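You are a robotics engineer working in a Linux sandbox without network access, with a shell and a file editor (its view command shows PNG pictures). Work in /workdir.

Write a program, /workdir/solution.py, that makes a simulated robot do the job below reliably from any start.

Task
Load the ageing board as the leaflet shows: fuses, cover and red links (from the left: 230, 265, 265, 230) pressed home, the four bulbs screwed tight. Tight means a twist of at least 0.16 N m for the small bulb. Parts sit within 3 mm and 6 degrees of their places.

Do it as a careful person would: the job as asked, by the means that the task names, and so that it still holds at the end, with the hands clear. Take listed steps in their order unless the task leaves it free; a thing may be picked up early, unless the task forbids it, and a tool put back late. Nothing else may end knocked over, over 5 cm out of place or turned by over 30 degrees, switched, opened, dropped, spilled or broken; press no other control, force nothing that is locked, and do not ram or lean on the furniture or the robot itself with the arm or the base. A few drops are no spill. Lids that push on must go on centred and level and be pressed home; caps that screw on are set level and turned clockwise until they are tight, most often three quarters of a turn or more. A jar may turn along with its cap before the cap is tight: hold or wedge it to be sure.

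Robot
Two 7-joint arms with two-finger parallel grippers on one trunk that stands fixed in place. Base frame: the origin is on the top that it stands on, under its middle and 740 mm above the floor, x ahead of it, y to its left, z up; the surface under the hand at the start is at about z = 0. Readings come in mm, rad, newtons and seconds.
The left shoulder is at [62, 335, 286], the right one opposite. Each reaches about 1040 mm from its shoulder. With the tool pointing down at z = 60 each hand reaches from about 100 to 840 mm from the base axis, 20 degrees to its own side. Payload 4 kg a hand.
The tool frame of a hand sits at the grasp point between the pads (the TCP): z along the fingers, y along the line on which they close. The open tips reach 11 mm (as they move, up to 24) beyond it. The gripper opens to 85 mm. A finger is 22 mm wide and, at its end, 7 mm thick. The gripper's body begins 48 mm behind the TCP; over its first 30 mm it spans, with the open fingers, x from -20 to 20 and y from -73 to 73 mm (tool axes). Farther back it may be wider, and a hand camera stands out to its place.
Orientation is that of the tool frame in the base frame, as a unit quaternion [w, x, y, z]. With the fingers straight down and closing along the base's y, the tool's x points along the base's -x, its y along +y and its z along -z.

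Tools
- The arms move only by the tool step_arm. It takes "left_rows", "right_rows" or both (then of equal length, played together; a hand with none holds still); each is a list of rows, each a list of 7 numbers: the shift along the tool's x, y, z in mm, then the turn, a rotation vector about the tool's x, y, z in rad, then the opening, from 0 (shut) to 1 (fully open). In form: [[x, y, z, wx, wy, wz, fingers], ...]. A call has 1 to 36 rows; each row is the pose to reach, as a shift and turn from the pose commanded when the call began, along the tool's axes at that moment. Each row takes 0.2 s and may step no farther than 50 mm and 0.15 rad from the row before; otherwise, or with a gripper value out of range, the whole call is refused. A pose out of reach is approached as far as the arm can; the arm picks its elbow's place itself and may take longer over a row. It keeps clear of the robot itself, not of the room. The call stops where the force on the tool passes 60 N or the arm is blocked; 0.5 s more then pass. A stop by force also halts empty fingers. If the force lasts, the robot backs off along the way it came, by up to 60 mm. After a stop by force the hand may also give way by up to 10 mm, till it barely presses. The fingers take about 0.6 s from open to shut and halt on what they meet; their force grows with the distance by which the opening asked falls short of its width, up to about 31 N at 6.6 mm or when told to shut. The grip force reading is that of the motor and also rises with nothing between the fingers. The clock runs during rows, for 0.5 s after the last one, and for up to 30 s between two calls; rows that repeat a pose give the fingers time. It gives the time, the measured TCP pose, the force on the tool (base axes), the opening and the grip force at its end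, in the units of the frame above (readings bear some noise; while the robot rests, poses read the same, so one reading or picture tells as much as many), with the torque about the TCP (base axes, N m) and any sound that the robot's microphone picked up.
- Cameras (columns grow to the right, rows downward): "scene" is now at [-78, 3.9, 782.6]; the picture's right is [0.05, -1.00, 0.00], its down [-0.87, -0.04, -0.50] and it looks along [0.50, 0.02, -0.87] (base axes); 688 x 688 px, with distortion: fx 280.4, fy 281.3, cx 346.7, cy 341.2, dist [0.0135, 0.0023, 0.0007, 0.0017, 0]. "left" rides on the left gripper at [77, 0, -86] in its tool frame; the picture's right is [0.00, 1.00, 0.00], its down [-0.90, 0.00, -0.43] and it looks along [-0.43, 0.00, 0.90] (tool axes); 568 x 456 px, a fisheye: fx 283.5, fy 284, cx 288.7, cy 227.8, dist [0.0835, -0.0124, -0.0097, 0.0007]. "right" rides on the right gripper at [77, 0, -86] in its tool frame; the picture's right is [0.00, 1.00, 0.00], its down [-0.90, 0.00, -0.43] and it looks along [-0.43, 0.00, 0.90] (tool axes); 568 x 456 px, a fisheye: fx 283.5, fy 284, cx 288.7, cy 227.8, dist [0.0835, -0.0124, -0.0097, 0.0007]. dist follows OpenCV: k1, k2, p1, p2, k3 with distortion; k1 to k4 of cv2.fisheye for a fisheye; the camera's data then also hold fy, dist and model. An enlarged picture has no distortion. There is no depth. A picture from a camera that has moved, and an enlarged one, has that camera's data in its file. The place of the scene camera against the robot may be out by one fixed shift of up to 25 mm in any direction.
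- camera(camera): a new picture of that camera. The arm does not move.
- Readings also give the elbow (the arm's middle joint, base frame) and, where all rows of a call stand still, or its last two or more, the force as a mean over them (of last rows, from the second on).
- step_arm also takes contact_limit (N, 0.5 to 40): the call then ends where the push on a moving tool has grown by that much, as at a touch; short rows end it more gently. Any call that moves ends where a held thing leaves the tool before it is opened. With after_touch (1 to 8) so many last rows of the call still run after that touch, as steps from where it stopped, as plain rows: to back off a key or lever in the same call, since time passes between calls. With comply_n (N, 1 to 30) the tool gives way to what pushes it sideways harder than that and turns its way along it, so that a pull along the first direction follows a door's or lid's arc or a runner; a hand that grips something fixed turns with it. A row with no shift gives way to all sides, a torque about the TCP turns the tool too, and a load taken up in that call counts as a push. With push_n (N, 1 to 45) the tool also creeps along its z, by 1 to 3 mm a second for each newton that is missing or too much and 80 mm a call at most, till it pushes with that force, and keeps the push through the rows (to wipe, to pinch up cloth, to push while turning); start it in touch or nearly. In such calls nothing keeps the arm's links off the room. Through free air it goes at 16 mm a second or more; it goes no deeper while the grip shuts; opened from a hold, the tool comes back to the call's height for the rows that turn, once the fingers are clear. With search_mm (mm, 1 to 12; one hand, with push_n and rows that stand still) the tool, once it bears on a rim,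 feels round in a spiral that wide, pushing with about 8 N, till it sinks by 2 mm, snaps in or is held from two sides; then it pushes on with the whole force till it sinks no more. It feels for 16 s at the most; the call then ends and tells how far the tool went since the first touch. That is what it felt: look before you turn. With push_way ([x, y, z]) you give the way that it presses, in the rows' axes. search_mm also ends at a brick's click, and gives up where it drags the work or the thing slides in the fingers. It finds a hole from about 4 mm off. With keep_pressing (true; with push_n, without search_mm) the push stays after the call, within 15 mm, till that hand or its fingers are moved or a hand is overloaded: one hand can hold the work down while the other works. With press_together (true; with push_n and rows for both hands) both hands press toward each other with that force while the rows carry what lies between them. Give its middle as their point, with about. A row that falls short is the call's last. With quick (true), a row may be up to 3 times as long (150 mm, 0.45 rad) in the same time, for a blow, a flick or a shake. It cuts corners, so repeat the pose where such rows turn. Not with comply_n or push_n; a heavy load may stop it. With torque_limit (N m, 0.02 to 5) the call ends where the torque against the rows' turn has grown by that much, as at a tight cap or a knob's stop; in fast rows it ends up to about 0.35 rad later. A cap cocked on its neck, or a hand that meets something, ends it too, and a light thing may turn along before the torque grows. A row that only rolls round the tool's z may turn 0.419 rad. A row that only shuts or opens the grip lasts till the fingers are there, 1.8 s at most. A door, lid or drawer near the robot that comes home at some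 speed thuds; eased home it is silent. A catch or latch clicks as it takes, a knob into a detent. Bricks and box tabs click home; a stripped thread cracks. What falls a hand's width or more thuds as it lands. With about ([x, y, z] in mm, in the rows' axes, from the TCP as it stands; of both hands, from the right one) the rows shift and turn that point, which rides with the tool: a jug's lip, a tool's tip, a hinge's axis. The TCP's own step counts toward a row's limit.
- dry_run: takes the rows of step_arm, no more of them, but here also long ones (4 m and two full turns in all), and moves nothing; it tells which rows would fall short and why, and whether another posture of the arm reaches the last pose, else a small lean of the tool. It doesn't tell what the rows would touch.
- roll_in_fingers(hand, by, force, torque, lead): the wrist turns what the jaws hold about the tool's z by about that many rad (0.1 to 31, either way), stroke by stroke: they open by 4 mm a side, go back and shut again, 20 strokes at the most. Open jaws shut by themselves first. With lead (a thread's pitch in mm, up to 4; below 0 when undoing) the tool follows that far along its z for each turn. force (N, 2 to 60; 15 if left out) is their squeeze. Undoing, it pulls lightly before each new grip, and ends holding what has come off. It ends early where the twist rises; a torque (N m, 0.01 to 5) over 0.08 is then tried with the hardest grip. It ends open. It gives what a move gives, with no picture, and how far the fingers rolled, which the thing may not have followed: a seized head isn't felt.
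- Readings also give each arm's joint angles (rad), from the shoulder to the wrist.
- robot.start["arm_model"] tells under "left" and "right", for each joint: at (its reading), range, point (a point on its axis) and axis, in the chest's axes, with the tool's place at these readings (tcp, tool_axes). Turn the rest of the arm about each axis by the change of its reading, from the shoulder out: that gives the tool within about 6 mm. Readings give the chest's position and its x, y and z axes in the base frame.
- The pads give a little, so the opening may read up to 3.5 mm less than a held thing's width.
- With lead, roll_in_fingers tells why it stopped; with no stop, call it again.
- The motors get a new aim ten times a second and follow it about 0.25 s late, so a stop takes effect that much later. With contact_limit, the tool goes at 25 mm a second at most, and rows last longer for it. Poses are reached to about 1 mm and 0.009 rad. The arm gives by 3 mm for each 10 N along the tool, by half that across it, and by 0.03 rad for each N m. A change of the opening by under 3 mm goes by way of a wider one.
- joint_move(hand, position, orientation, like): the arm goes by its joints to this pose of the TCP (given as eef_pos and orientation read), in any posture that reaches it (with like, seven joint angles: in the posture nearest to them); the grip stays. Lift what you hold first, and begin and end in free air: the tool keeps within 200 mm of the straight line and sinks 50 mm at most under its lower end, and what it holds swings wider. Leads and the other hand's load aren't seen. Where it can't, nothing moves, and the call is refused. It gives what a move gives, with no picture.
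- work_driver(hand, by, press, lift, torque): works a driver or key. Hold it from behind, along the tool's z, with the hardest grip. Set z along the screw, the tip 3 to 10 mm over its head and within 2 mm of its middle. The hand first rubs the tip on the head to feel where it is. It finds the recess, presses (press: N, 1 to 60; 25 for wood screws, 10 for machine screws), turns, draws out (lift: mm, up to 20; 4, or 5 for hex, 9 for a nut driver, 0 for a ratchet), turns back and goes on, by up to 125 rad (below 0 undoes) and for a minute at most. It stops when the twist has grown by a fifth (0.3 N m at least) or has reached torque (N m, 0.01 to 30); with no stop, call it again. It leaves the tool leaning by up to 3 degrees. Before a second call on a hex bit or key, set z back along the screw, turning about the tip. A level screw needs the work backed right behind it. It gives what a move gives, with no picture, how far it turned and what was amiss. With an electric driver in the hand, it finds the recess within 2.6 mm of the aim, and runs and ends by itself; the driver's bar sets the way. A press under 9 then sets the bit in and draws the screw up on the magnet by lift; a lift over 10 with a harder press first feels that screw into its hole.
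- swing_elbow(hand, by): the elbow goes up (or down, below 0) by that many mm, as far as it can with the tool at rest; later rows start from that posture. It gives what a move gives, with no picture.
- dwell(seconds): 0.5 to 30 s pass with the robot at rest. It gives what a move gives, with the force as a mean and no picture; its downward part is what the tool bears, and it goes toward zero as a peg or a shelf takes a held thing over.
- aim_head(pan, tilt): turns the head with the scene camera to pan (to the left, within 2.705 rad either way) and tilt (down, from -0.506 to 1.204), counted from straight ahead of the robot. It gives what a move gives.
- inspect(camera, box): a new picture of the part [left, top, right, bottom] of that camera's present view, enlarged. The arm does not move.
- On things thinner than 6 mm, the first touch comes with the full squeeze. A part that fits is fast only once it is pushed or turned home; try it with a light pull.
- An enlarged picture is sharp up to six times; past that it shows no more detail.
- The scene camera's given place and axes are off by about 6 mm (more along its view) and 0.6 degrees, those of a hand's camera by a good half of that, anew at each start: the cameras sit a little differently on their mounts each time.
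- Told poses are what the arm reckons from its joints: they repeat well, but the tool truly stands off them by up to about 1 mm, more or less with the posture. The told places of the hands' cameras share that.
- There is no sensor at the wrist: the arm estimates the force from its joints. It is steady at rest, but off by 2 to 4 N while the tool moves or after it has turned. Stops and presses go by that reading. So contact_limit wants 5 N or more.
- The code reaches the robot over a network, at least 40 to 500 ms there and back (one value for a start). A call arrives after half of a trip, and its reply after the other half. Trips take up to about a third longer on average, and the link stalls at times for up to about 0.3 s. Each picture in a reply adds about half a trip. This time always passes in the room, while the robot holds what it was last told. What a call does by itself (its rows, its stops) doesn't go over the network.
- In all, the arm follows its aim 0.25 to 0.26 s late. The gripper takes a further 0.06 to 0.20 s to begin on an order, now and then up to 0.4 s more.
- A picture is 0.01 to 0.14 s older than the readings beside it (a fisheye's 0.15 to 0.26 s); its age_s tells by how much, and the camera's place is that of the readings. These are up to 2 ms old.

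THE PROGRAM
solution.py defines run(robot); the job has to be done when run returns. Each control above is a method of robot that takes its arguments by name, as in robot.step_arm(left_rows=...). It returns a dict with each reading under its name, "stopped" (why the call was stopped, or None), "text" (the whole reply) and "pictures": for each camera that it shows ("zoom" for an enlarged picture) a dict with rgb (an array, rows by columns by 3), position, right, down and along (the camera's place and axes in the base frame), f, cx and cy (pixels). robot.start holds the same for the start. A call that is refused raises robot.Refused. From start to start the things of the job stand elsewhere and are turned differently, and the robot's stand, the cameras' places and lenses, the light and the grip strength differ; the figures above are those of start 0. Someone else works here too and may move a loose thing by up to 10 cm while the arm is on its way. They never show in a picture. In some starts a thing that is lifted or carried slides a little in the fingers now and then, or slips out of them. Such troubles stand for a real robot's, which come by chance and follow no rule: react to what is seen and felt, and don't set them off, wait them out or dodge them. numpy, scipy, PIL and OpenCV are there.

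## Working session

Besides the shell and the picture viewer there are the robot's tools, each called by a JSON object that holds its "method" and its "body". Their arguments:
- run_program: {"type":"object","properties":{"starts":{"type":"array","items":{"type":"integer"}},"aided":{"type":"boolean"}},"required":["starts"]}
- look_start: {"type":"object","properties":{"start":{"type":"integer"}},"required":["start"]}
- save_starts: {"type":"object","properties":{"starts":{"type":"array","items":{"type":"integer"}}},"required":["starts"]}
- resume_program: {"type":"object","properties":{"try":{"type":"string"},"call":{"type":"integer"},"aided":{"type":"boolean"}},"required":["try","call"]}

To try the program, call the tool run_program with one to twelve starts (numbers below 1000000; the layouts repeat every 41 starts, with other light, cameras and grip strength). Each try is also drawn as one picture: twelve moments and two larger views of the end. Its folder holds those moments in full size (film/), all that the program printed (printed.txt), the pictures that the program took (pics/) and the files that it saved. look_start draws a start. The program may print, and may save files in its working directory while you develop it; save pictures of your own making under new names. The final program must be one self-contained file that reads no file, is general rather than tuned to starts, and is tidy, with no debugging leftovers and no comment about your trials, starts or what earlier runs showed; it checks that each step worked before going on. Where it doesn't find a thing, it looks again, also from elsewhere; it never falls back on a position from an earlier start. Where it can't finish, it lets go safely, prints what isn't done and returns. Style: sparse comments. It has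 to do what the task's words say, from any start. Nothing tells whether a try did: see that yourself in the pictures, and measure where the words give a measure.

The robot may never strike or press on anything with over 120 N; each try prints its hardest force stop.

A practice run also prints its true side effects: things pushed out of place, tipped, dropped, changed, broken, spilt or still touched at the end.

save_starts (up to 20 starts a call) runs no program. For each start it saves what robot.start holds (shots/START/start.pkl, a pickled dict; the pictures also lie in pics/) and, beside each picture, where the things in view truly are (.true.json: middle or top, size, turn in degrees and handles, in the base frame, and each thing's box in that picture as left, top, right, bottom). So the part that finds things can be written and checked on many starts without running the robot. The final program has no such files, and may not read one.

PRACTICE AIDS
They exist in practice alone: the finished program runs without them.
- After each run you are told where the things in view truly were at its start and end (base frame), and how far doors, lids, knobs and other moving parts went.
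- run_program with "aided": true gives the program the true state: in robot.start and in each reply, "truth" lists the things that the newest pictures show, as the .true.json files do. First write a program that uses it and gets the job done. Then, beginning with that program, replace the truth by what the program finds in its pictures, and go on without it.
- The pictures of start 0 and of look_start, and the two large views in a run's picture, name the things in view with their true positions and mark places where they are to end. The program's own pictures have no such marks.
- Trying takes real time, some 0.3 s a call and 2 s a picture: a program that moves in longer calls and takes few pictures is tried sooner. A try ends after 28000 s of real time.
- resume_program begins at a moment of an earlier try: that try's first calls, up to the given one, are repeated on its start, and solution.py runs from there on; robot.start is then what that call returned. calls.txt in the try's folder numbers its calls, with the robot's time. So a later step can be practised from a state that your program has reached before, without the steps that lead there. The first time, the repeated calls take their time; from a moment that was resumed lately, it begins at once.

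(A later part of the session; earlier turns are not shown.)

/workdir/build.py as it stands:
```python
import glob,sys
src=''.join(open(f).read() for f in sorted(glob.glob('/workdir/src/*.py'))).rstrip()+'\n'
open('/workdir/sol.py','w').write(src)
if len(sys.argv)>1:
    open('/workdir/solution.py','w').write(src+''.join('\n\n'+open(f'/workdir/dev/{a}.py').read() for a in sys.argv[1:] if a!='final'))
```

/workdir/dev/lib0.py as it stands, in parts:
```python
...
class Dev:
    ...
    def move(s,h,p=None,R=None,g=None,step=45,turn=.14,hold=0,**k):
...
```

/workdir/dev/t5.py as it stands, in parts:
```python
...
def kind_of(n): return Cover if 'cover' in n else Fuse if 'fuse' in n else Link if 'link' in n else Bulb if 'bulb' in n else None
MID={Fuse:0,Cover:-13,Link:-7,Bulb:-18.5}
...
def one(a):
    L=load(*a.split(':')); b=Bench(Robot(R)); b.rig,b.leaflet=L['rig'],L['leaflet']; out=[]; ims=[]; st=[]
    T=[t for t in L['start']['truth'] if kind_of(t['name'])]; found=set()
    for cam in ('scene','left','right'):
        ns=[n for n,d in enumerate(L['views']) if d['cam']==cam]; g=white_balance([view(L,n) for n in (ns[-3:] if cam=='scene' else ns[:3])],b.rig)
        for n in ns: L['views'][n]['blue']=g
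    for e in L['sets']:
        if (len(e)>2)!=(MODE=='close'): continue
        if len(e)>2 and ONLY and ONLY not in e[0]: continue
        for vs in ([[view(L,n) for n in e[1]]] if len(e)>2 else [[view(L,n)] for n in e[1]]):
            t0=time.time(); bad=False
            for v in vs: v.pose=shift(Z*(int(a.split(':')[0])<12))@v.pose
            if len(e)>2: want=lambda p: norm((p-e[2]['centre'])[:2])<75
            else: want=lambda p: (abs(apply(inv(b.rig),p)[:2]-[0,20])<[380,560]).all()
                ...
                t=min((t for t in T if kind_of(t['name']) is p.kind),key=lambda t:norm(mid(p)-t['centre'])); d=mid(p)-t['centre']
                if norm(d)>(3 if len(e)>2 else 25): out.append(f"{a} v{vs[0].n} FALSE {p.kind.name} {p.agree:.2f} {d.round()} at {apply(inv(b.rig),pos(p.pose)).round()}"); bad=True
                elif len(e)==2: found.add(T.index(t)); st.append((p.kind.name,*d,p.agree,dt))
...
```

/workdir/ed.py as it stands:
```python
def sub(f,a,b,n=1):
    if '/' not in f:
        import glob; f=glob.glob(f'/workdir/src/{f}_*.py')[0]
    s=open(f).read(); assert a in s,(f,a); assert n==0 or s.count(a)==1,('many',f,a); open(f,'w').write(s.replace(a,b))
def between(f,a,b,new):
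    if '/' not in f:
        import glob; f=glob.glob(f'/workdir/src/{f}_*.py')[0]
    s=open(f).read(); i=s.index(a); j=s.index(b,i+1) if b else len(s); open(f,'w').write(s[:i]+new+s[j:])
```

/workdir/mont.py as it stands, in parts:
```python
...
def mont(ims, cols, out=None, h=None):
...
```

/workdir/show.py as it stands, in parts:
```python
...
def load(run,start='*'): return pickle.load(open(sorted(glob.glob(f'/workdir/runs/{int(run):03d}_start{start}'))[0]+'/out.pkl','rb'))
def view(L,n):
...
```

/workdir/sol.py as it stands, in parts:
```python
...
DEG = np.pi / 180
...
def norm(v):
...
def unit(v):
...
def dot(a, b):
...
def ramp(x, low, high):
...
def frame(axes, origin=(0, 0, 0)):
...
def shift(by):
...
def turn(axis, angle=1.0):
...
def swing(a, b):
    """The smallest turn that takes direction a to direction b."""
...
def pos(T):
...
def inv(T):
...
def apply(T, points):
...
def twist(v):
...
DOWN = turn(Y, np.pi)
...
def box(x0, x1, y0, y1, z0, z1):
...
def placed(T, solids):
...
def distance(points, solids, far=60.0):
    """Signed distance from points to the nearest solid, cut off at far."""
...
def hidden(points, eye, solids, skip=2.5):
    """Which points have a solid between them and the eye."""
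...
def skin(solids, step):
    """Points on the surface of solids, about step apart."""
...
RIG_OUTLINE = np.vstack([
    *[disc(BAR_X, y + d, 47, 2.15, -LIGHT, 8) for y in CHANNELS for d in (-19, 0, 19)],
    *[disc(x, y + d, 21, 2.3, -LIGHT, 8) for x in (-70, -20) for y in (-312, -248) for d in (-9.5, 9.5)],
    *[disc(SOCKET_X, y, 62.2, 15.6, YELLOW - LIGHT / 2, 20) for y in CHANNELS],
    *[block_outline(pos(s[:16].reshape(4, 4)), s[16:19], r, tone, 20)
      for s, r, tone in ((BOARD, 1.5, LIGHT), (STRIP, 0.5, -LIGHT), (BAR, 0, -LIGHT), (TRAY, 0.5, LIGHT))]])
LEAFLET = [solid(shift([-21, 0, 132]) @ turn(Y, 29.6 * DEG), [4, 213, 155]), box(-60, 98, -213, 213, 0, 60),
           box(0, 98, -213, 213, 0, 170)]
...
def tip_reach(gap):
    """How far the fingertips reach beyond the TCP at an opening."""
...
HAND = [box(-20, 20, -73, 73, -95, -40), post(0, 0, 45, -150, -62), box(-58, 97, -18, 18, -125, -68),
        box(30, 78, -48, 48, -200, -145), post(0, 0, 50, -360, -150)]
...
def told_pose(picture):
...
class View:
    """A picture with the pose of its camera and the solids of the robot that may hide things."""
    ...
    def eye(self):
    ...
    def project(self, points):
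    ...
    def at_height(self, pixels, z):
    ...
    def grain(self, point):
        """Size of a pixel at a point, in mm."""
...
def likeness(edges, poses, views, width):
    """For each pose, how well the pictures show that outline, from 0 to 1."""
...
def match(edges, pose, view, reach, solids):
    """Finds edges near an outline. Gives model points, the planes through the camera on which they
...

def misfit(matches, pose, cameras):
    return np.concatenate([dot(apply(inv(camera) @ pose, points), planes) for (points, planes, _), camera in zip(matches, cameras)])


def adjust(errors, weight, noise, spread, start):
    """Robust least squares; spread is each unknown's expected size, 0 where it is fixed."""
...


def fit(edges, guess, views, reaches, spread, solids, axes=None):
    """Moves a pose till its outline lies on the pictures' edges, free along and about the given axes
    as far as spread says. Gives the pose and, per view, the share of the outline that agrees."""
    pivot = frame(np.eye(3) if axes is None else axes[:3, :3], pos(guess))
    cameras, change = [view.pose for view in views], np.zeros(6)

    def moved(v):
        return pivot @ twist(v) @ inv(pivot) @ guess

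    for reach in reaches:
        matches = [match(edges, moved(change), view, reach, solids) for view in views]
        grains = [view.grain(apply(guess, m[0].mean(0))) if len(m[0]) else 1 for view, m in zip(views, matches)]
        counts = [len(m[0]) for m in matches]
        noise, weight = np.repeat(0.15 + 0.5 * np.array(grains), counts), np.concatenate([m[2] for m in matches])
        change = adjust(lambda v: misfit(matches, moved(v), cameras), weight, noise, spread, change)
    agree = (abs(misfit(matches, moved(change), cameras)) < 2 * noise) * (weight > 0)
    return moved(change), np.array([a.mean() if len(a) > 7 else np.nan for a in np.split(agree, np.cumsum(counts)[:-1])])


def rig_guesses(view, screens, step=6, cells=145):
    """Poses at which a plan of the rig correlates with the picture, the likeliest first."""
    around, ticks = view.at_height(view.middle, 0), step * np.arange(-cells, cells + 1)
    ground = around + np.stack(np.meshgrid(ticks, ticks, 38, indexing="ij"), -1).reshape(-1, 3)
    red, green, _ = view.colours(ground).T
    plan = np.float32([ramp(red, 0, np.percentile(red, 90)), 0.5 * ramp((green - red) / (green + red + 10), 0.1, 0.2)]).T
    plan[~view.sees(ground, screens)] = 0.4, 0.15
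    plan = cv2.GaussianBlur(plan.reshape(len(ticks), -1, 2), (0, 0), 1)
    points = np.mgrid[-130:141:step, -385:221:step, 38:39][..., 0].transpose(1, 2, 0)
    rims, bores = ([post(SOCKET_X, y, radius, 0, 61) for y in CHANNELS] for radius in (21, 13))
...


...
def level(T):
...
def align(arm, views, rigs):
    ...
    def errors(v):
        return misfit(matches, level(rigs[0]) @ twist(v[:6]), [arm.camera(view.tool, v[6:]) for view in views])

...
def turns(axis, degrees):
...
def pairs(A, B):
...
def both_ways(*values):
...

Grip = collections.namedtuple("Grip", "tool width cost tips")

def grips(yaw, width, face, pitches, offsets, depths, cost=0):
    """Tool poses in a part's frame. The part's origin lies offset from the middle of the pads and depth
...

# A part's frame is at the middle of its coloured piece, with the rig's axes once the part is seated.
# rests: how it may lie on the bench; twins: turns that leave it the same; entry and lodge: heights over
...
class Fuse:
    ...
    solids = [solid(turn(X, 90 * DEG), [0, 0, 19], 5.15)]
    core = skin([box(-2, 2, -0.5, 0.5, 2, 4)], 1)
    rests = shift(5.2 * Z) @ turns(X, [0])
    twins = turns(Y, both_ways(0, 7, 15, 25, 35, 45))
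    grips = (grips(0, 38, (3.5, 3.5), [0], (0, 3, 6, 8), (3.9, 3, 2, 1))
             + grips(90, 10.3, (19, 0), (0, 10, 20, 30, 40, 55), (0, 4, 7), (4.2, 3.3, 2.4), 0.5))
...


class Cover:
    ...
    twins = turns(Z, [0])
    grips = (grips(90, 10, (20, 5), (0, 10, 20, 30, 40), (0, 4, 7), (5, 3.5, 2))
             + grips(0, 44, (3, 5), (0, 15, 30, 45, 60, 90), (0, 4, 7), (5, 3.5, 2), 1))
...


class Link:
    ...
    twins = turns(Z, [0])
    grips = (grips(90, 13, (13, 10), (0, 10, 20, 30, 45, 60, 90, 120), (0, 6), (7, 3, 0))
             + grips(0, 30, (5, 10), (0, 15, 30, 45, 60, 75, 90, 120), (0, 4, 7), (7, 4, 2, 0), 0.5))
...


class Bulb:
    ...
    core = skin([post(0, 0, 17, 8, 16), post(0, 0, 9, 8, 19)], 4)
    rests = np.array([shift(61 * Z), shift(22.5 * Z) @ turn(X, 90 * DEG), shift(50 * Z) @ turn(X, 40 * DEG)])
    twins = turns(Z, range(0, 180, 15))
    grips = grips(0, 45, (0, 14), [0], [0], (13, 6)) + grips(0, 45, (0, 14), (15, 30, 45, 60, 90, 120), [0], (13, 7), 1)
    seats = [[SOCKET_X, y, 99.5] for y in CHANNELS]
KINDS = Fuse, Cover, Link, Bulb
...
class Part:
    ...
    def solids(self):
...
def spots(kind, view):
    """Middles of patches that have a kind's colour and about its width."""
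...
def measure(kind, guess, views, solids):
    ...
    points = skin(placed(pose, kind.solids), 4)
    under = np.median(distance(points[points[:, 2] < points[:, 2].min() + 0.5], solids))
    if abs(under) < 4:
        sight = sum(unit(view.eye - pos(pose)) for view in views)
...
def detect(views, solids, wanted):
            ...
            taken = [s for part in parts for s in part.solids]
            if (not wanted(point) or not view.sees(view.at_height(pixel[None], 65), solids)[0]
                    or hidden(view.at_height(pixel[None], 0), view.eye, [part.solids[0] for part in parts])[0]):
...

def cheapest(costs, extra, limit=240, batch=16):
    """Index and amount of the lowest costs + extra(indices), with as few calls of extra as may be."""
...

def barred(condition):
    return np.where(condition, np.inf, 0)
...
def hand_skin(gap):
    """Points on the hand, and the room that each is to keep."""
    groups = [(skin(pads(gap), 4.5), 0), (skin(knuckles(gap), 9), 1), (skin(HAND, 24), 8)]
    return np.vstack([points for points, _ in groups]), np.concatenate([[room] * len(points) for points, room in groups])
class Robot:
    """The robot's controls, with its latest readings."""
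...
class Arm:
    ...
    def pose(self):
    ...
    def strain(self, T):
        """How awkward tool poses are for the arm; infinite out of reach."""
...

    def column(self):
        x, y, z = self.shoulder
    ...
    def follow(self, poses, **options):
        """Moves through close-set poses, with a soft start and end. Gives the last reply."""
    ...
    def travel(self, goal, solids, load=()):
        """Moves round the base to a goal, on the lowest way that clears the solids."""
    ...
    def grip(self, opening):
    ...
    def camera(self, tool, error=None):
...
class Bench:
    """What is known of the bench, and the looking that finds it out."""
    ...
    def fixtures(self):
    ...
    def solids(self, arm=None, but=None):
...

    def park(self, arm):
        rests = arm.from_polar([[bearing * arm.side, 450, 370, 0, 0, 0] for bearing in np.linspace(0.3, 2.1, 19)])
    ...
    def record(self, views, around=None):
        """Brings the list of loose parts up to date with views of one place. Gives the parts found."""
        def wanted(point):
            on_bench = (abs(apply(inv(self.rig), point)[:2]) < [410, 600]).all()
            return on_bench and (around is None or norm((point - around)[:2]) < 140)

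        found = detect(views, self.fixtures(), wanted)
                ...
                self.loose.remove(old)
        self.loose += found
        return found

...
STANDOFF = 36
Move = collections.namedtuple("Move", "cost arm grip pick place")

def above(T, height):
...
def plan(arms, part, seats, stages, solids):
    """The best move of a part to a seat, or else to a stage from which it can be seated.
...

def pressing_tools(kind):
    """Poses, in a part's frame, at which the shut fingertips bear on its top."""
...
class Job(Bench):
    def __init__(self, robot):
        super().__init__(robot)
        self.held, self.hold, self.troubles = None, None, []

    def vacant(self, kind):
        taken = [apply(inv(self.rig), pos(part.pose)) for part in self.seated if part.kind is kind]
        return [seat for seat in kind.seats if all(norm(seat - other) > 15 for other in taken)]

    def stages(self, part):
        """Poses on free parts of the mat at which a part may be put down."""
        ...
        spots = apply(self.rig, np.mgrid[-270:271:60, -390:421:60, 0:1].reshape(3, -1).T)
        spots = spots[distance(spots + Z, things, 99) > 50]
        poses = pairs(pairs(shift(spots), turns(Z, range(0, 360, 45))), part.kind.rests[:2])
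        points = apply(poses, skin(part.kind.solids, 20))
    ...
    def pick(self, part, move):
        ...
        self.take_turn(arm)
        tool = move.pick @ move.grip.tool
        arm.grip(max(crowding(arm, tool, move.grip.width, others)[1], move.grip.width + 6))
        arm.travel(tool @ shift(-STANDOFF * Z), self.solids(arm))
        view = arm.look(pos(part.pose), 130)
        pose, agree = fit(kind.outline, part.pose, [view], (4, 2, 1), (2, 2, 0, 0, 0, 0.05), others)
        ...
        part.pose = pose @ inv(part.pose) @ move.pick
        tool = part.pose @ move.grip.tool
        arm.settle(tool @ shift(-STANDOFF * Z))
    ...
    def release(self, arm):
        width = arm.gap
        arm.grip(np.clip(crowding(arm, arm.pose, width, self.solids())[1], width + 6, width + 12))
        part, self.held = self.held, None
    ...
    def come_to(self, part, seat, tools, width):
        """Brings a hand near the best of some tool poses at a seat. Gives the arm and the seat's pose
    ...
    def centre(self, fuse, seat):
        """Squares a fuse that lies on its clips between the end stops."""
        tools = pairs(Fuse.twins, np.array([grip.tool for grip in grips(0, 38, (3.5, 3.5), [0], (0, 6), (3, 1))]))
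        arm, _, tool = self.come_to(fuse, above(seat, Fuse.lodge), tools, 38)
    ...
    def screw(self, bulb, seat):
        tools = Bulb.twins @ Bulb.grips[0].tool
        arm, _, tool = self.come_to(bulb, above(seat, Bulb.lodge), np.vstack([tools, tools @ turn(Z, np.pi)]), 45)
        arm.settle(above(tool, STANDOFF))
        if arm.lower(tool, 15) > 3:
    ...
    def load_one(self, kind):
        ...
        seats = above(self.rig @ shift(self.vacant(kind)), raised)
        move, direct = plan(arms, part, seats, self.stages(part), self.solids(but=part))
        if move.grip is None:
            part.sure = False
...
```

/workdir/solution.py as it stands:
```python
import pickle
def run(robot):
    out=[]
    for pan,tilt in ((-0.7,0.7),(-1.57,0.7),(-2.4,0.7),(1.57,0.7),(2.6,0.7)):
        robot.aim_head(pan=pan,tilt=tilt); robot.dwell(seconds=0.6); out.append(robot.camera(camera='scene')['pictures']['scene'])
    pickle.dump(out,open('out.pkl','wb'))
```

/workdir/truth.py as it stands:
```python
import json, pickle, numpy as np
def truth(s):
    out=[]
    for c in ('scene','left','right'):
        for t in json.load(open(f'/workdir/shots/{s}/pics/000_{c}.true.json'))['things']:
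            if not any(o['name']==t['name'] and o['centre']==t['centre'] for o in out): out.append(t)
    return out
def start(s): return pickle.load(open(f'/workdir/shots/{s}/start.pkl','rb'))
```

View /workdir/v/b.png

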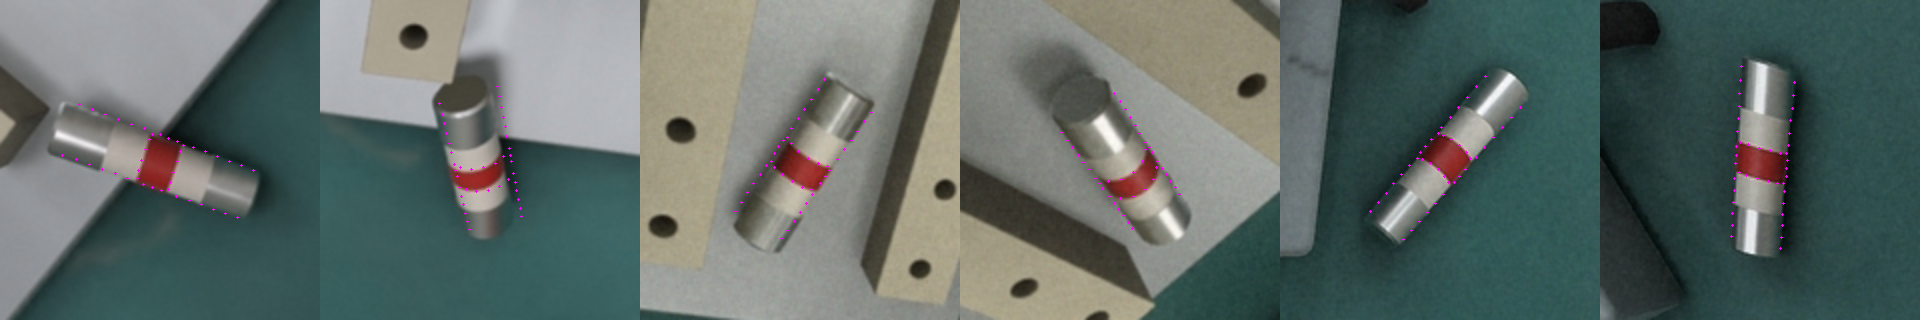

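```bash
cd /workdir && python3 - <<'E'
from ed import *
between('d',"def fit(edges","def rig_guesses",'''def fit(edges, guess, views, reaches, spread, solids, axes=None):
    """Moves a pose till its outline lies on the pictures' edges, free along and about the given axes as far
    as spread says; of several cameras each may be a little off. Gives the pose and, per view, the share
    of the outline that agrees."""
    def moved(v):
        return pivot @ twist(v[:6]) @ inv(pivot) @ guess

    def as_seen(v):
        return shift((rays @ v[6:].reshape(-1, 3, 1))[..., 0]) @ moved(v)

    def errors(v):
        return misfit(matches, inv(np.array([view.pose for view in views])) @ as_seen(v))

    pivot = frame(np.eye(3) if axes is None else axes[:3, :3], pos(guess))
    rays = np.array([swing(Z, unit(view.eye - pos(guess)))[:3, :3] for view in views])
    spread = np.r_[spread, np.tile([0.7, 0.7, 3], len(views)) * (len(views) > 1)]
    change = np.zeros(len(spread))
    for reach in reaches:
        matches = [match(edges, pose, view, reach, solids) for view, pose in zip(views, as_seen(change))]
        grains = [view.grain(apply(guess, m[0].mean(0))) if len(m[0]) else 1 for view, m in zip(views, matches)]
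        counts = [len(m[0]) for m in matches]
        noise, weight = np.repeat(0.15 + 0.5 * np.array(grains), counts), np.concatenate([m[2] for m in matches])
        change = adjust(errors, weight, noise, spread, change)
    agree = (abs(errors(change)) < 2 * noise) * (weight > 0)
    return moved(change), np.array([a.mean() if len(a) > 7 else np.nan for a in np.split(agree, np.cumsum(counts)[:-1])])


''')
between('d',"def misfit","def adjust",'''def misfit(matches, poses):
    """How far matched points lie off their planes, for poses in each camera's frame."""
    return np.concatenate([dot(apply(pose, points), planes) for (points, planes, _), pose in zip(matches, poses)])


''')
sub('d',"misfit(matches, level(rigs[0]) @ twist(v[:6]), [arm.camera(view.tool, v[6:]) for view in views])","misfit(matches, [inv(arm.camera(view.tool, v[6:])) @ level(rigs[0]) @ twist(v[:6]) for view in views])")
sub('e',"skin([box(-2, 2, -0.5, 0.5, 2, 4)], 1)","skin([box(-1.5, 1.5, -0.3, 0.3, 3.6, 4.4)], 1)")
sub('e',"    under = np.median(distance(points[points[:, 2] < points[:, 2].min() + 0.5], solids))\n","    gaps = distance(points, solids)\n    under = gaps[distance(points + 0.1 * Z, solids) > gaps + 0.08].min(initial=9)\n")
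sub('e',"abs(under) < 4","abs(under) < 3.5")
sub('e',"not wanted(point) or","not wanted(kind, view, point) or")
sub('g','''        def wanted(point):
            on_bench = (abs(apply(inv(self.rig), point)[:2]) < [410, 600]).all()
            return on_bench and (around is None or norm((point - around)[:2]) < 140)
''','''        def wanted(kind, view, point):
            if kind is Bulb and hidden(view.at_height(view.project(point)[None], 0), view.eye, placed(self.leaflet, LEAFLET))[0]:
                return False
            on_bench = (abs(apply(inv(self.rig), point)[:2]) < [410, 600]).all()
            return on_bench and (around is None or norm((point - around)[:2]) < 140)
''')
sub('g',"        self.loose += found\n","        ranked = sorted(self.loose + found, key=lambda part: -part.agree - part.sure)\n        self.loose = [part for kind in KINDS for part in [p for p in ranked if p.kind is kind][:len(self.vacant(kind)) + 1]]\n")
between('i',"    def vacant","    def stages","")
sub('g',"    def park(","""    def vacant(self, kind):
        taken = [apply(inv(self.rig), pos(part.pose)) for part in self.seated if part.kind is kind]
        return [seat for seat in kind.seats if all(norm(seat - other) > 15 for other in taken)]

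    def park(""")
between('/workdir/dev/t5.py',"            if len(e)>2: want","; dt=","            b.loose=[]; P=b.record(vs,np.array(e[2]['centre']) if len(e)>2 else None)")
sub('/workdir/dev/t5.py',"(3 if len","(4 if len")
E
cat > dev/t7.py <<'E'
from t5 import *
import sol,json
from truth import truth
def rig_of(s):
    S=start(s)
    class Q: start=S
    b=Bench(Robot(Q)); p=S['pictures']['scene']; v=View(p,told_pose(p),[]); hs=[View(S['pictures'][c],told_pose(S['pictures'][c]),[]) for c in('left','right')]
    P=shift([[x,y,0] for x in(245,295) for y in range(-180,621,50)])
    return pos(P[likeness(RIG_OUTLINE,P,[v]+hs,9).argmax()]).tolist()
def world(s,b):
    b.rig=shift(RIGS[s]); b.leaflet=b.rig@shift([280,0,0])
    for t in truth(s):
        k=kind_of(t['name']); T=shift(t['centre'])@turn(Z,(t.get('yaw',0)+90)*DEG)
        if 'leaflet' in t['name']: b.leaflet=level(T)
        if not k: continue
        if k is Link and t['tilt']>20: T=T@turn(Y,np.pi/2)
        if k is Bulb and t['tilt']>5:
            c=[shift(t['centre'])@turn(Z,a*DEG)@turn(X,t['tilt']*DEG) for a in (range(0,360,5) if abs(t['tilt']-90)>3 else [s*70])]
            T=max(c,key=lambda T:distance(skin(placed(T@shift(18.5*Z),k.solids),6),b.fixtures()[8:]).min().clip(None,0)-.1*abs(distance(skin(placed(T@shift(18.5*Z),k.solids[:2]),6),b.fixtures()[8:]).min()))
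        b.loose.append(Part(k,T@shift(-MID[k]*Z),1,True))
def one(s):
    class Q: start=start(s)
    b=Job(Robot(Q)); world(s,b); out=f'{s} {RIGS[s][:2]}: '; tm=0
    for k in KINDS:
        for p in [p for p in b.loose if p.kind is k]:
            t0=time.time(); r=k.entry if k is Fuse else k.lodge
            m,d=plan(b.arms,p,above(b.rig@shift(b.vacant(k)),r),b.stages(p),b.solids(but=p)); tm=max(tm,time.time()-t0)
            if m.grip is None: out+=f'\n   NONE {k.name} {pos(p.pose).round()} '; b.loose.remove(p); continue
            lean=[int(np.arccos(-(T@m.grip.tool)[2,2].clip(-1,1))/DEG+.5) for T in(m.pick,m.place)]
            if m.cost>5 or not d: out+=f"{k.name[0]}{m.arm.name[0].upper()}{m.grip.width:.0f}{'' if d else 'STAGE'}{lean}={m.cost:.0f} "
            b.loose.remove(p); p.pose=above(m.place,-r) if d else b.rig@shift(b.vacant(k)[0]); b.seated.append(p)
    sc=[round(min(a.strain(b.rig@shift(x)@Bulb.twins@Bulb.grips[0].tool).min() for a in b.arms)) for x in Bulb.seats]
    return out+f' t{tm:.0f} '+(str(sc) if max(sc)>1 else '')
if not os.path.exists('rigs.json'): json.dump([rig_of(s) for s in range(41)],open('rigs.json','w'))
RIGS=np.array(json.load(open('rigs.json'))).astype(int).tolist()
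if __name__=='__main__':
    import multiprocessing as mp
    for r in mp.Pool(2).imap(one,list(map(int,sys.argv[1:])) or range(41)): print(r,flush=True)
E
python3 build.py; time python3 dev/t7.py
```

```text
0 [295, -30]: lR13[30, 30]=6 lR30[30, 30]=5  t3 
1 [295, 70]: 
   NONE fuse [ 299. -215.   11.]  t2 
2 [295, 20]: 
   NONE fuse [ 288. -156.   10.] bL45[45, 45]=6  t2 
3 [295, -30]: 
   NONE fuse [ 362. -209.    5.] fR10[20, 20]=8 
   NONE link [ 414. -116.    7.] 
   NONE bulb [289. 185.  24.]  t6 
4 [295, 20]: 
   NONE fuse [ 297. -183.    5.]  t1 
5 [295, -30]: fR10[20, 20]=5 
   NONE fuse [ 345. -338.   11.]  t1 
6 [245, 520]: 
   NONE fuse [201. 267.  11.] lL13STAGE[0, 0]=4  t7 [0, 0, 0, 2]
7 [245, 220]: 
   NONE fuse [293. -17.  11.] lL13[45, 45]=7 lL13STAGE[20, 20]=6 
   NONE link [135.  76.  26.] bL45[33, 60]=6  t9 [2, 0, 0, 0]
8 [295, -30]: lR13STAGE[10, 10]=3  t7 
9 [295, -80]: 
   NONE fuse [ 418. -226.    5.]  t2 
10 [295, 70]:  t2 
11 [295, 70]: fL38[0, 15]=7 
   NONE bulb [339. 268.  25.]  t1 
12 [245, -80]: 
   NONE fuse [ 309. -310.   11.] fL38[7, 0]=6 
   NONE link [ 359. -238.    7.] 
   NONE bulb [200. 114.  25.]  t5 
13 [245, 20]: fL10[20, 20]=7 
   NONE link [  18. -227.   26.]  t8 
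14 [295, 570]: fR38STAGE[7, 0]=11 lR30STAGE[0, 0]=10 
   NONE bulb [344. 770.  22.]  t7 
15 [295, 170]: lR30STAGE[45, 45]=8 
   NONE bulb [290. 369.  26.]  t11 
16 [295, 170]: lL30STAGE[0, 0]=9 
   NONE bulb [100. 446.  24.] 
   NONE bulb [179. 357.  25.]  t8 
17 [295, 70]: 
   NONE link [ 89. -12.  26.] 
   NONE link [73. 59. 26.] 
   NONE link [192. -27.  26.] 
   NONE bulb [289. 309.  31.]  t10 
18 [245, -80]: fL38[25, 0]=5 lR13[30, 30]=7 
   NONE link [ 113. -265.   26.]  t8 
19 [295, 70]: 
   NONE fuse [ 351. -113.    5.] lL30STAGE[0, 0]=9  t5 
20 [245, -30]: 
   NONE link [ 253. -300.   13.] lL30[15, 15]=5  t3 
21 [245, -80]:  t2 
22 [295, -30]: 
   NONE link [172. -27.   7.]  t5 
23 [295, 20]: fL38[0, 7]=5 lL30[0, 0]=7 lL30[30, 30]=5  t2 
24 [245, 220]: fL10[7, 15]=6 lL30STAGE[0, 0]=11 bL45[33, 60]=7  t7 [2, 0, 0, 0]
25 [295, -30]: 
   NONE fuse [ 341. -246.   11.] 
   NONE fuse [ 482. -409.    5.] lL13STAGE[30, 30]=7 lL30STAGE[0, 0]=12 lL30STAGE[0, 0]=11 bL45[45, 45]=6 
   NONE bulb [253. 168.  25.]  t8 
26 [245, -80]: 
   NONE link [109. -31.  26.] 
   NONE link [ 345. -337.   12.] 
   NONE bulb [190. 117.  24.]  t8 
27 [295, -80]:  t1 
28 [295, 70]: 
   NONE fuse [ 250. -127.    5.] 
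   NONE fuse [ 317. -176.   11.] lR30[30, 30]=7 
   NONE link [93. -4. 26.] bL45STAGE[30, 60]=8  t8 
29 [295, -30]: 
   NONE fuse [ 256. -348.   11.] 
   NONE link [ 173. -369.   15.]  t4 
30 [295, -30]: 
   NONE bulb [256. 164.  24.]  t2 
31 [295, -30]: lL30STAGE[0, 0]=9  t5 
32 [295, -30]: fR38[15, 15]=6 lL30STAGE[0, 0]=12 lL13[45, 45]=8  t5 
33 [295, 470]: fR10STAGE[10, 10]=6 lL13STAGE[10, 10]=3 
   NONE bulb [290. 708.  31.]  t8 
34 [245, -80]: fL10[7, 0]=9 lL30[0, 0]=5 
   NONE link [  22. -237.   26.] lR13STAGE[30, 30]=5 bR45[25, 45]=5  t8 
35 [295, 370]: 
   NONE fuse [418. 273.   5.] 
   NONE bulb [290. 600.  31.]  t3 
36 [295, 470]: lL30[30, 30]=5 
   NONE link [161. 350.  26.] lL30STAGE[0, 0]=9  t9 
37 [295, 370]: lR30STAGE[15, 15]=8 lL13[30, 30]=6 
   NONE bulb [213. 582.  24.]  t8 
38 [295, 370]: bL45STAGE[30, 60]=7  t1 
39 [295, 170]: 
   NONE fuse [ 313. -131.   11.]  t4 
40 [295, -30]: lL30[30, 30]=5  t1 
real	4m1.260s
user	7m12.540s
sys	0m29.042s
```

```bash
cd /workdir && cat > dev/t8.py <<'E'
from t7 import *
def top(b,c,label,R=75,tools=()):
    g=np.mgrid[R:-R:-.5,R:-R:-.5].transpose(1,2,0)+c[:2]; im=np.full(g.shape[:2]+(3,),(90,100,40),np.uint8)
    for z in (1,3,8,13,18,25,33,40,50,60,75):
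        P=np.dstack([g,0*g[...,0]+z]); im[distance(P,b.fixtures(),1)<0]=100+2*z
        for p in b.loose: im[distance(P,p.solids,1)<0]={Fuse:(255,150,0),Link:(0,0,150+z),Cover:(0,200,200),Bulb:(100+2*z,180+z,255)}[p.kind]
    cv2.putText(im,label,(3,18),0,.6,(0,255,255),2); return im
if __name__=='__main__':
    ims=[]
    for a in sys.argv[1:]:
        s,x,y=map(int,a.split(','))
        class Q: start=start(s)
        b=Job(Robot(Q)); world(s,b); ims.append(top(b,np.array([x,y]),a))
    mont(ims,7,'v/a.png',260)
E
python3 dev/t8.py 1,299,-215 2,288,-156 3,362,-209 4,297,-183 5,345,-338 6,201,267 7,293,-17 9,418,-226 12,309,-310 19,351,-113 25,341,-246 25,482,-409 28,250,-127 28,317,-176 29,256,-348 35,418,273 39,313,-131 3,414,-116 7,135,76 12,359,-238 13,18,-227 17,89,-12 17,192,-27 18,113,-265 20,253,-300 22,172,-27 26,109,-31 26,345,-337 29,173,-369 36,161,350 3,289,185 11,339,268 16,100,446 17,289,309 37,213,582
```

```text
(no output)
```

View /workdir/v/a.png

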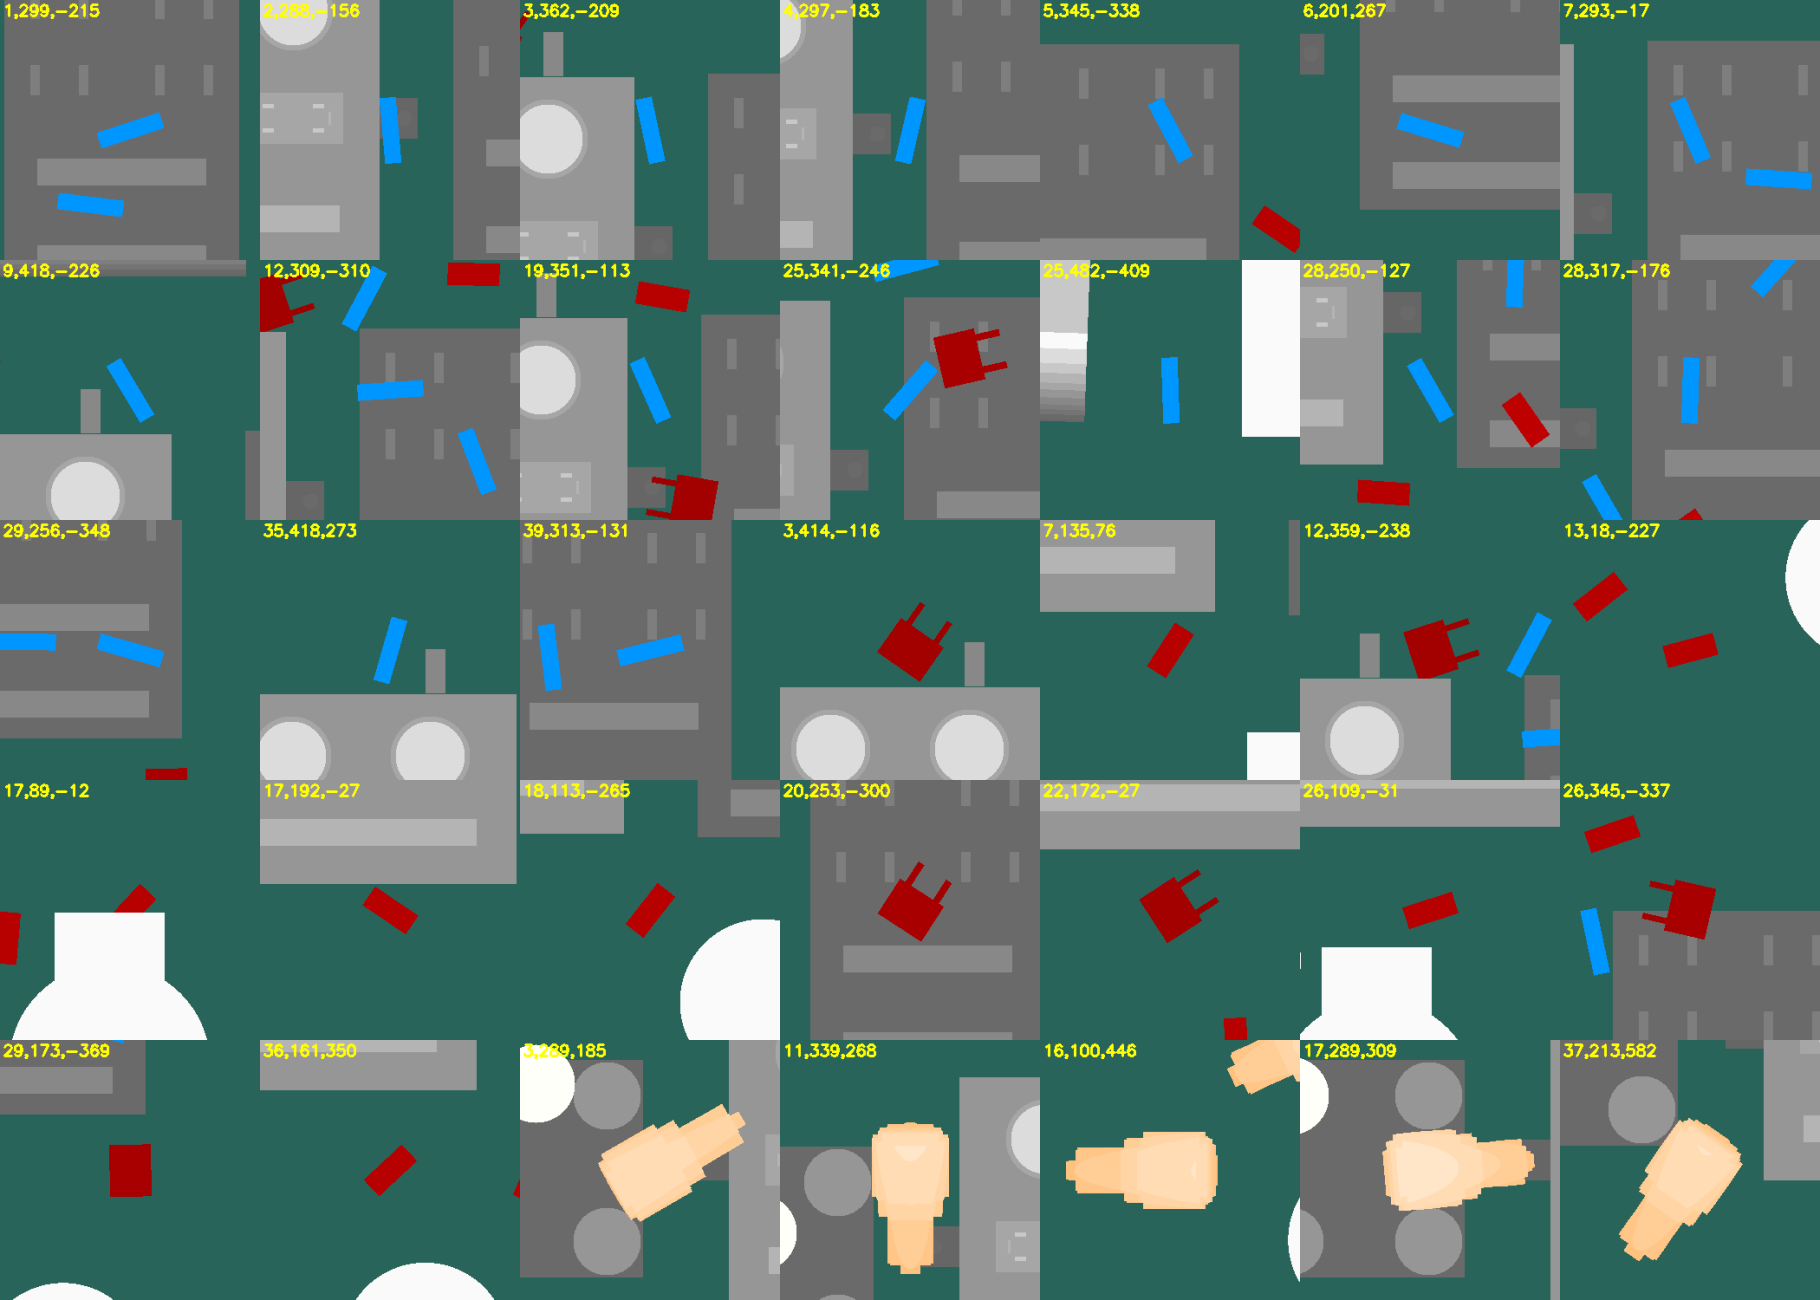

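```bash
cd /workdir && python3 - <<'E'
from ed import *
between('e','Grip = collections',"# A part's frame",'''# A face is where pads can bear: a frame with y along the closing line, the width, and half sizes along x and z.
Face = collections.namedtuple("Face", "pose width half")
# A grip's tool is the tool's pose in the frame of the held part; its aim is that pose before the fingers shut.
GRIP = np.dtype([("tool", float, (4, 4)), ("aim", float, (4, 4)), ("width", float), ("cost", float)])


def grips_at(face, tools, cost):
    """Grips from tool poses in a face's frame. They cost more the less of it the pads cover."""
    spread = np.mgrid[-1:1:13j, 0:1, -1:1:7j].reshape(3, -1).T * [face.half[0], 0, face.half[1]]
    x, _, z = apply(inv(tools), spread).T
    covered = (ramp(11 - abs(x), 0, 2) * ramp(tip_reach(face.width) - z, 1, 4)).mean(0)
    covered /= covered.max()
    found = np.recarray(len(tools), GRIP)
    found.tool = found.aim = face.pose @ tools
    found.width, found.cost = face.width, cost + abs(x.mean(0)) / 12 + 4 * (1 - covered) ** 3 + barred(covered < 0.13)
    return found


def neat_grips(face, pitches, offsets, depths, cost=0):
    """Grips with the face's middle offset from the middle of the pads and at a depth from their tips."""
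    way, pitch, offset, depth = np.array([*itertools.product((0, 180), both_ways(*pitches), both_ways(*offsets), depths)]).T
    return grips_at(face, turns(Z, way) @ DOWN @ turns(Y, pitch) @ shift(np.c_[offset, 0 * way, depth - tip_reach(face.width)]), cost)


def rough_grips(face, twins, pose, random, count=40000):
    """Grips of all sorts for a part at a pose, also such as push and turn it as they shut."""
    lean, spin = random.uniform(-1, 1, (2, count))
    own = inv(face.pose) @ twins[random.integers(len(twins), size=count)] @ face.pose @ turns(Z, 180 * (spin > 0)) @ DOWN
    up = (pose @ face.pose @ own)[:, 2]
    tools = (own @ shift(random.uniform(-1, 1, (count, 3)) * [face.half[0], 0, face.half[1]])
             @ turn(Y, np.arctan2(-up[:, 0], -up[:, 2]) + 1.25 * lean * abs(lean))
             @ shift(random.uniform([-9, 0, 2], [9, 0, 5], (count, 3)) - tip_reach(face.width) * Z))
    side, skew, tilt = random.normal(size=(3, count))
    found = grips_at(face, tools, 1 + 0.3 * (side ** 2 + skew ** 2 + tilt ** 2))
    tips = shift(tip_reach(face.width) * Z)
    found.aim = found.tool @ tips @ shift(np.outer(2.5 * side, Y)) @ turns(Z, 12 * skew) @ turns(X, 4 * tilt) @ inv(tips)
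    return found


def joined(*sets):
    return np.concatenate(sets).view(np.recarray)


''')
between('e',"    grips = (grips(0, 38","    seats =",'''    faces = Face(turns(Z, 0), 38, (3.5, 3.5)), Face(turns(Z, 90), 10.3, (19, 0))
    grips = joined(neat_grips(faces[0], [0], (0, 3, 6, 9), (3.9, 3, 2, 1)),
                   neat_grips(faces[1], (0, 10, 20, 30, 40, 55), (0, 4, 7), (4.2, 3.3, 2.4), 0.5))
''')
between('e',"    grips = (grips(90, 10,","    seats =",'''    faces = Face(turns(Z, 90), 10, (20, 5)), Face(turns(Z, 0), 44, (3, 5))
    grips = joined(neat_grips(faces[0], (0, 10, 20, 30, 40), (0, 4, 7), (5, 3.5, 2)),
                   neat_grips(faces[1], (0, 15, 30, 45, 60), (0, 4, 7), (5, 3.5, 2), 1))
''')
between('e',"    grips = (grips(90, 13,","    seats =",'''    faces = Face(turns(Z, 90), 13, (13, 10)), Face(turns(Z, 0), 30, (5, 10))
    grips = joined(neat_grips(faces[0], (0, 10, 20, 30, 45, 60), (0, 6, 12), (7, 3, 0, -4)),
                   neat_grips(faces[1], (0, 15, 30, 45, 60), (0, 4, 7), (7, 4, 2, 0, -4), 0.5))
''')
between('e',"    grips = grips(0, 45","    seats =",'''    faces = Face(turns(Z, 0), 45, (0, 14)), Face(shift(-44 * Z), 26.4, (0, 8))
    grips = joined(neat_grips(faces[0], [0], [0], (13, 6)), neat_grips(faces[0], (15, 30, 45, 60), (0, 7), (13, 7, 2), 0.5))
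''')
sub('e',"shift(22.5 * Z) @ turn(X, 90 * DEG), shift(50 * Z) @ turn(X, 40 * DEG)","shift(22.5 * Z) @ turns(Y, -90), shift(50 * Z) @ turns(Y, -40)")
sub('f',"(skin(HAND, 24), 8)","(skin(HAND, 24), 5)")
sub('f',"    def column(self):","    def column(self):")
between('h','Move = collections',"def pressing_tools",'''Move = collections.namedtuple("Move", "cost arm grip pick opening place")


def above(T, height):
    return shift(height * Z) @ T


def rough_costs(arm, poses, tools, widths, solids):
    """Cost of each tool pose at each pose of a part, judged by the arm's strain and the fingertips alone."""
    tips = np.array([np.c_[x + 0 * widths, side * (widths / 2 + y), tip_reach(widths)]
                     for x in (-11, -4, 4, 11) for y in (1, 9) for side in (-1, 1)]).transpose(1, 0, 2)
    tools = pairs(poses, tools)
    costs, free = np.full(len(tools), np.inf), np.flatnonzero(tools[:, 2, 2] < -0.3)
    free = free[distance(apply(tools[free], tips[free % len(tips)]), solids, 2).min(1) > 0.6]
    if len(free):
        costs[free] = arm.strain(tools[free])
    return costs.reshape(len(poses), -1)


def crowding(arm, tool, width, solids, own=()):
    """Cost of what is near the hand at a grip and on its way there, and the opening to come with."""
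    best = np.inf, width + 6
    if arm.room(tool[None], width, solids, far=1) < 0.4:
        return best
    way = np.array([above(tool, 32), tool, above(tool, 3), *(tool @ shift(-STANDOFF * k * Z) for k in (0.3, 0.6, 1))])
    strain, shut = arm.strain(way), arm.room(way[[0, 2]], width, solids, far=5).min()
    for slack in (16, 10, 6, 4, 24) if width else (0,):
        cost = 0.5 * (strain.max() - strain[1]) + 0.06 * abs(slack - 16) + barred(shut < 0.4)
        if cost + 3 * ramp(shut, 4, 0) < best[0]:
            room = arm.room(way[1:], width + slack, [*solids, *own], far=5)
            best = min(best, (cost + barred(room.min() < 0.4) + 3 * ramp(min(*room[1:], shut), 4, 0), width + slack))
    return best


def best_move(arm, part, picks, grips, places, onward, solids, bound=np.inf):
    """The cheapest way to take a part, seen as at any of the poses picks, to any of some places.
    Each place has a cost for what is to follow."""
    def extra(some):
        pick, g = np.unravel_index(some[0], costs.shape)
        grip = grips[g]
        cost, opening = crowding(arm, picks[pick] @ grip.aim, grip.width, solids, part.solids)
        if cost < np.inf and g not in ends:
            rough = rough_costs(arm, places, grip.tool[None], grip.width[None], solids)[:, 0] + onward
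            ends[g] = cheapest(rough, lambda k: crowding(arm, places[k[0]] @ grip.tool, grip.width, solids)[0], 12, 1)
        if cost == np.inf or ends[g][0] is None:
            return np.inf
        moves[some[0]] = grip, picks[pick], opening, places[ends[g][0]]
        return cost + ends[g][1] - least[g]

    ends, moves, least = {}, {}, np.full(len(grips), onward.min())
    if len(grips) < 1000:
        least = (rough_costs(arm, places, grips.tool, grips.width, solids) + onward[:, None]).min(0)
    costs = rough_costs(arm, picks, grips.aim, grips.width, solids) + grips.cost + least
    index, cost = cheapest((costs + barred(costs > bound)).ravel(), extra, 3000, 1, patience=40)
    return None if index is None else Move(cost, arm, *moves[index])


def plan(arms, part, seats, stages, solids, random):
    """The best move of a part to a seat, or else to a stage from which it can be seated.
    The first arm is preferred. Gives the move and whether it ends at a seat."""
    def best(*choices):
        first = best_move(arms[0], part, *choices, solids)
        bound = first.cost - 0.7 if first else np.inf
        second = best_move(arms[1], part, *choices, solids, bound)
        return second if second and second.cost < bound else first

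    def rough(arm, poses):
        return rough_costs(arm, poses, kind.grips.tool, kind.grips.width, solids)

    kind, seats = part.kind, pairs(seats, part.kind.twins)
    direct = best(part.pose @ kind.twins, kind.grips, seats, np.zeros(len(seats)))
    if direct and direct.cost < 7 or not len(stages):
        return direct, True
    onward = np.min([(rough(arm, stages) + rough(arm, seats).min(0) + kind.grips.cost).min(1) for arm in arms], 0)
    onward += norm(pos(stages) - pos(part.pose)) / 400
    grips = joined(*(rough_grips(face, kind.twins, part.pose, random) for face in kind.faces))
    staged = best(part.pose[None], grips, pairs(stages, turns(Z, (0, 180))), np.repeat(onward, 2))
    return (staged, False) if staged and not (direct and direct.cost < staged.cost + 2) else (direct, True)


''')
between('f',"def cheapest","def barred",'''def cheapest(costs, extra, limit=240, batch=16, patience=np.inf):
    """Index and amount of the lowest costs + extra(indices), with as few calls of extra as may be."""
    order, best, since = np.argsort(costs)[:limit], (None, np.inf), np.inf
    for first in range(0, len(order), batch):
        some = order[first:first + batch]
        some = some[costs[some] < best[1]]
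        if not len(some) or first > since + patience:
            break
        totals = costs[some] + extra(some)
        if totals.min() < best[1]:
            best, since = (some[totals.argmin()], totals.min()), first
    return best


''')
sub('i',"        spots = spots[distance(spots + Z, things, 99) > 50]\n","        spots = spots[(distance(spots + Z, things) > 50) & (distance(spots + 150 * Z, things, 120) > 95)]\n")
sub('i',"""        tool = move.pick @ move.grip.tool
        arm.grip(max(crowding(arm, tool, move.grip.width, others)[1], move.grip.width + 6))
        arm.travel(tool @ shift(-STANDOFF * Z), self.solids(arm))
""","""        arm.grip(move.opening)
        arm.travel(move.pick @ move.grip.aim @ shift(-STANDOFF * Z), self.solids(arm))
""")
sub('i',"tool = part.pose @ move.grip.tool","tool = part.pose @ move.grip.aim")
sub('i',"np.array([grip.tool for grip in grips(0, 38, (3.5, 3.5), [0], (0, 6), (3, 1))])","neat_grips(Fuse.faces[0], [0], [0], [2.5]).tool")
sub('i',"""        tools = Bulb.twins @ Bulb.grips[0].tool
        arm, _, tool = self.come_to(bulb, above(seat, Bulb.lodge), np.vstack([tools, tools @ turn(Z, np.pi)]), 45)
""","""        tools = pairs(Bulb.twins, neat_grips(Bulb.faces[0], [0], [0], [13]).tool)
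        arm, _, tool = self.come_to(bulb, above(seat, Bulb.lodge), tools, 45)
""")
sub('i',"self.solids(but=part))\n        if move.grip is None:","self.solids(but=part), self.random)\n        if not move:")
sub('i',"self.held, self.hold, self.troubles = None, None, []","self.held, self.hold, self.troubles, self.random = None, None, [], np.random.default_rng(0)")
sub('i',"np.clip(crowding(arm, arm.pose, width, self.solids())[1], width + 6, width + 12)","min(crowding(arm, above(arm.pose, 3), width, self.solids())[1], width + 12)")
f='/workdir/dev/t7.py'
sub(f,"b.solids(but=p)); tm","b.solids(but=p),b.random); tm"); sub(f,"m.grip is None","m is None"); sub(f,"m.cost>5","m.cost>7")
sub(f,"{lean}=","{pos(p.pose)[:2].astype(int) if m.cost>10 else ''}{lean}=")
E
python3 build.py; time python3 dev/t7.py
```

```text
Traceback (most recent call last):
  File "/workdir/dev/t7.py", line 1, in <module>
    from t5 import *
  File "/workdir/dev/t5.py", line 3, in <module>
    from show import *; from sol import *; from truth import start
                        ^^^^^^^^^^^^^^^^^
  File "/workdir/sol.py", line 646, in <module>
    class Fuse:
  File "/workdir/sol.py", line 655, in Fuse
    grips = joined(neat_grips(faces[0], [0], (0, 3, 6, 9), (3.9, 3, 2, 1)),
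                   ~~~~~~~~~~^^^^^^^^^^^^^^^^^^^^^^^^^^^^^^^^^^^^^^^^^^^^^
  File "/workdir/sol.py", line 620, in neat_grips
    return grips_at(face, turns(Z, way) @ DOWN @ turns(Y, pitch) @ shift(np.c_[offset, 0 * way, depth - tip_reach(face.width)]), cost)
  File "/workdir/sol.py", line 613, in grips_at
    found.width, found.cost = face.width, cost + abs(x.mean(0)) / 12 + 4 * (1 - covered) ** 3 + barred(covered < 0.13)
                                                                                                ^^^^^^
NameError: name 'barred' is not defined

real	0m0.404s
user	0m0.379s
sys	0m0.024s
```

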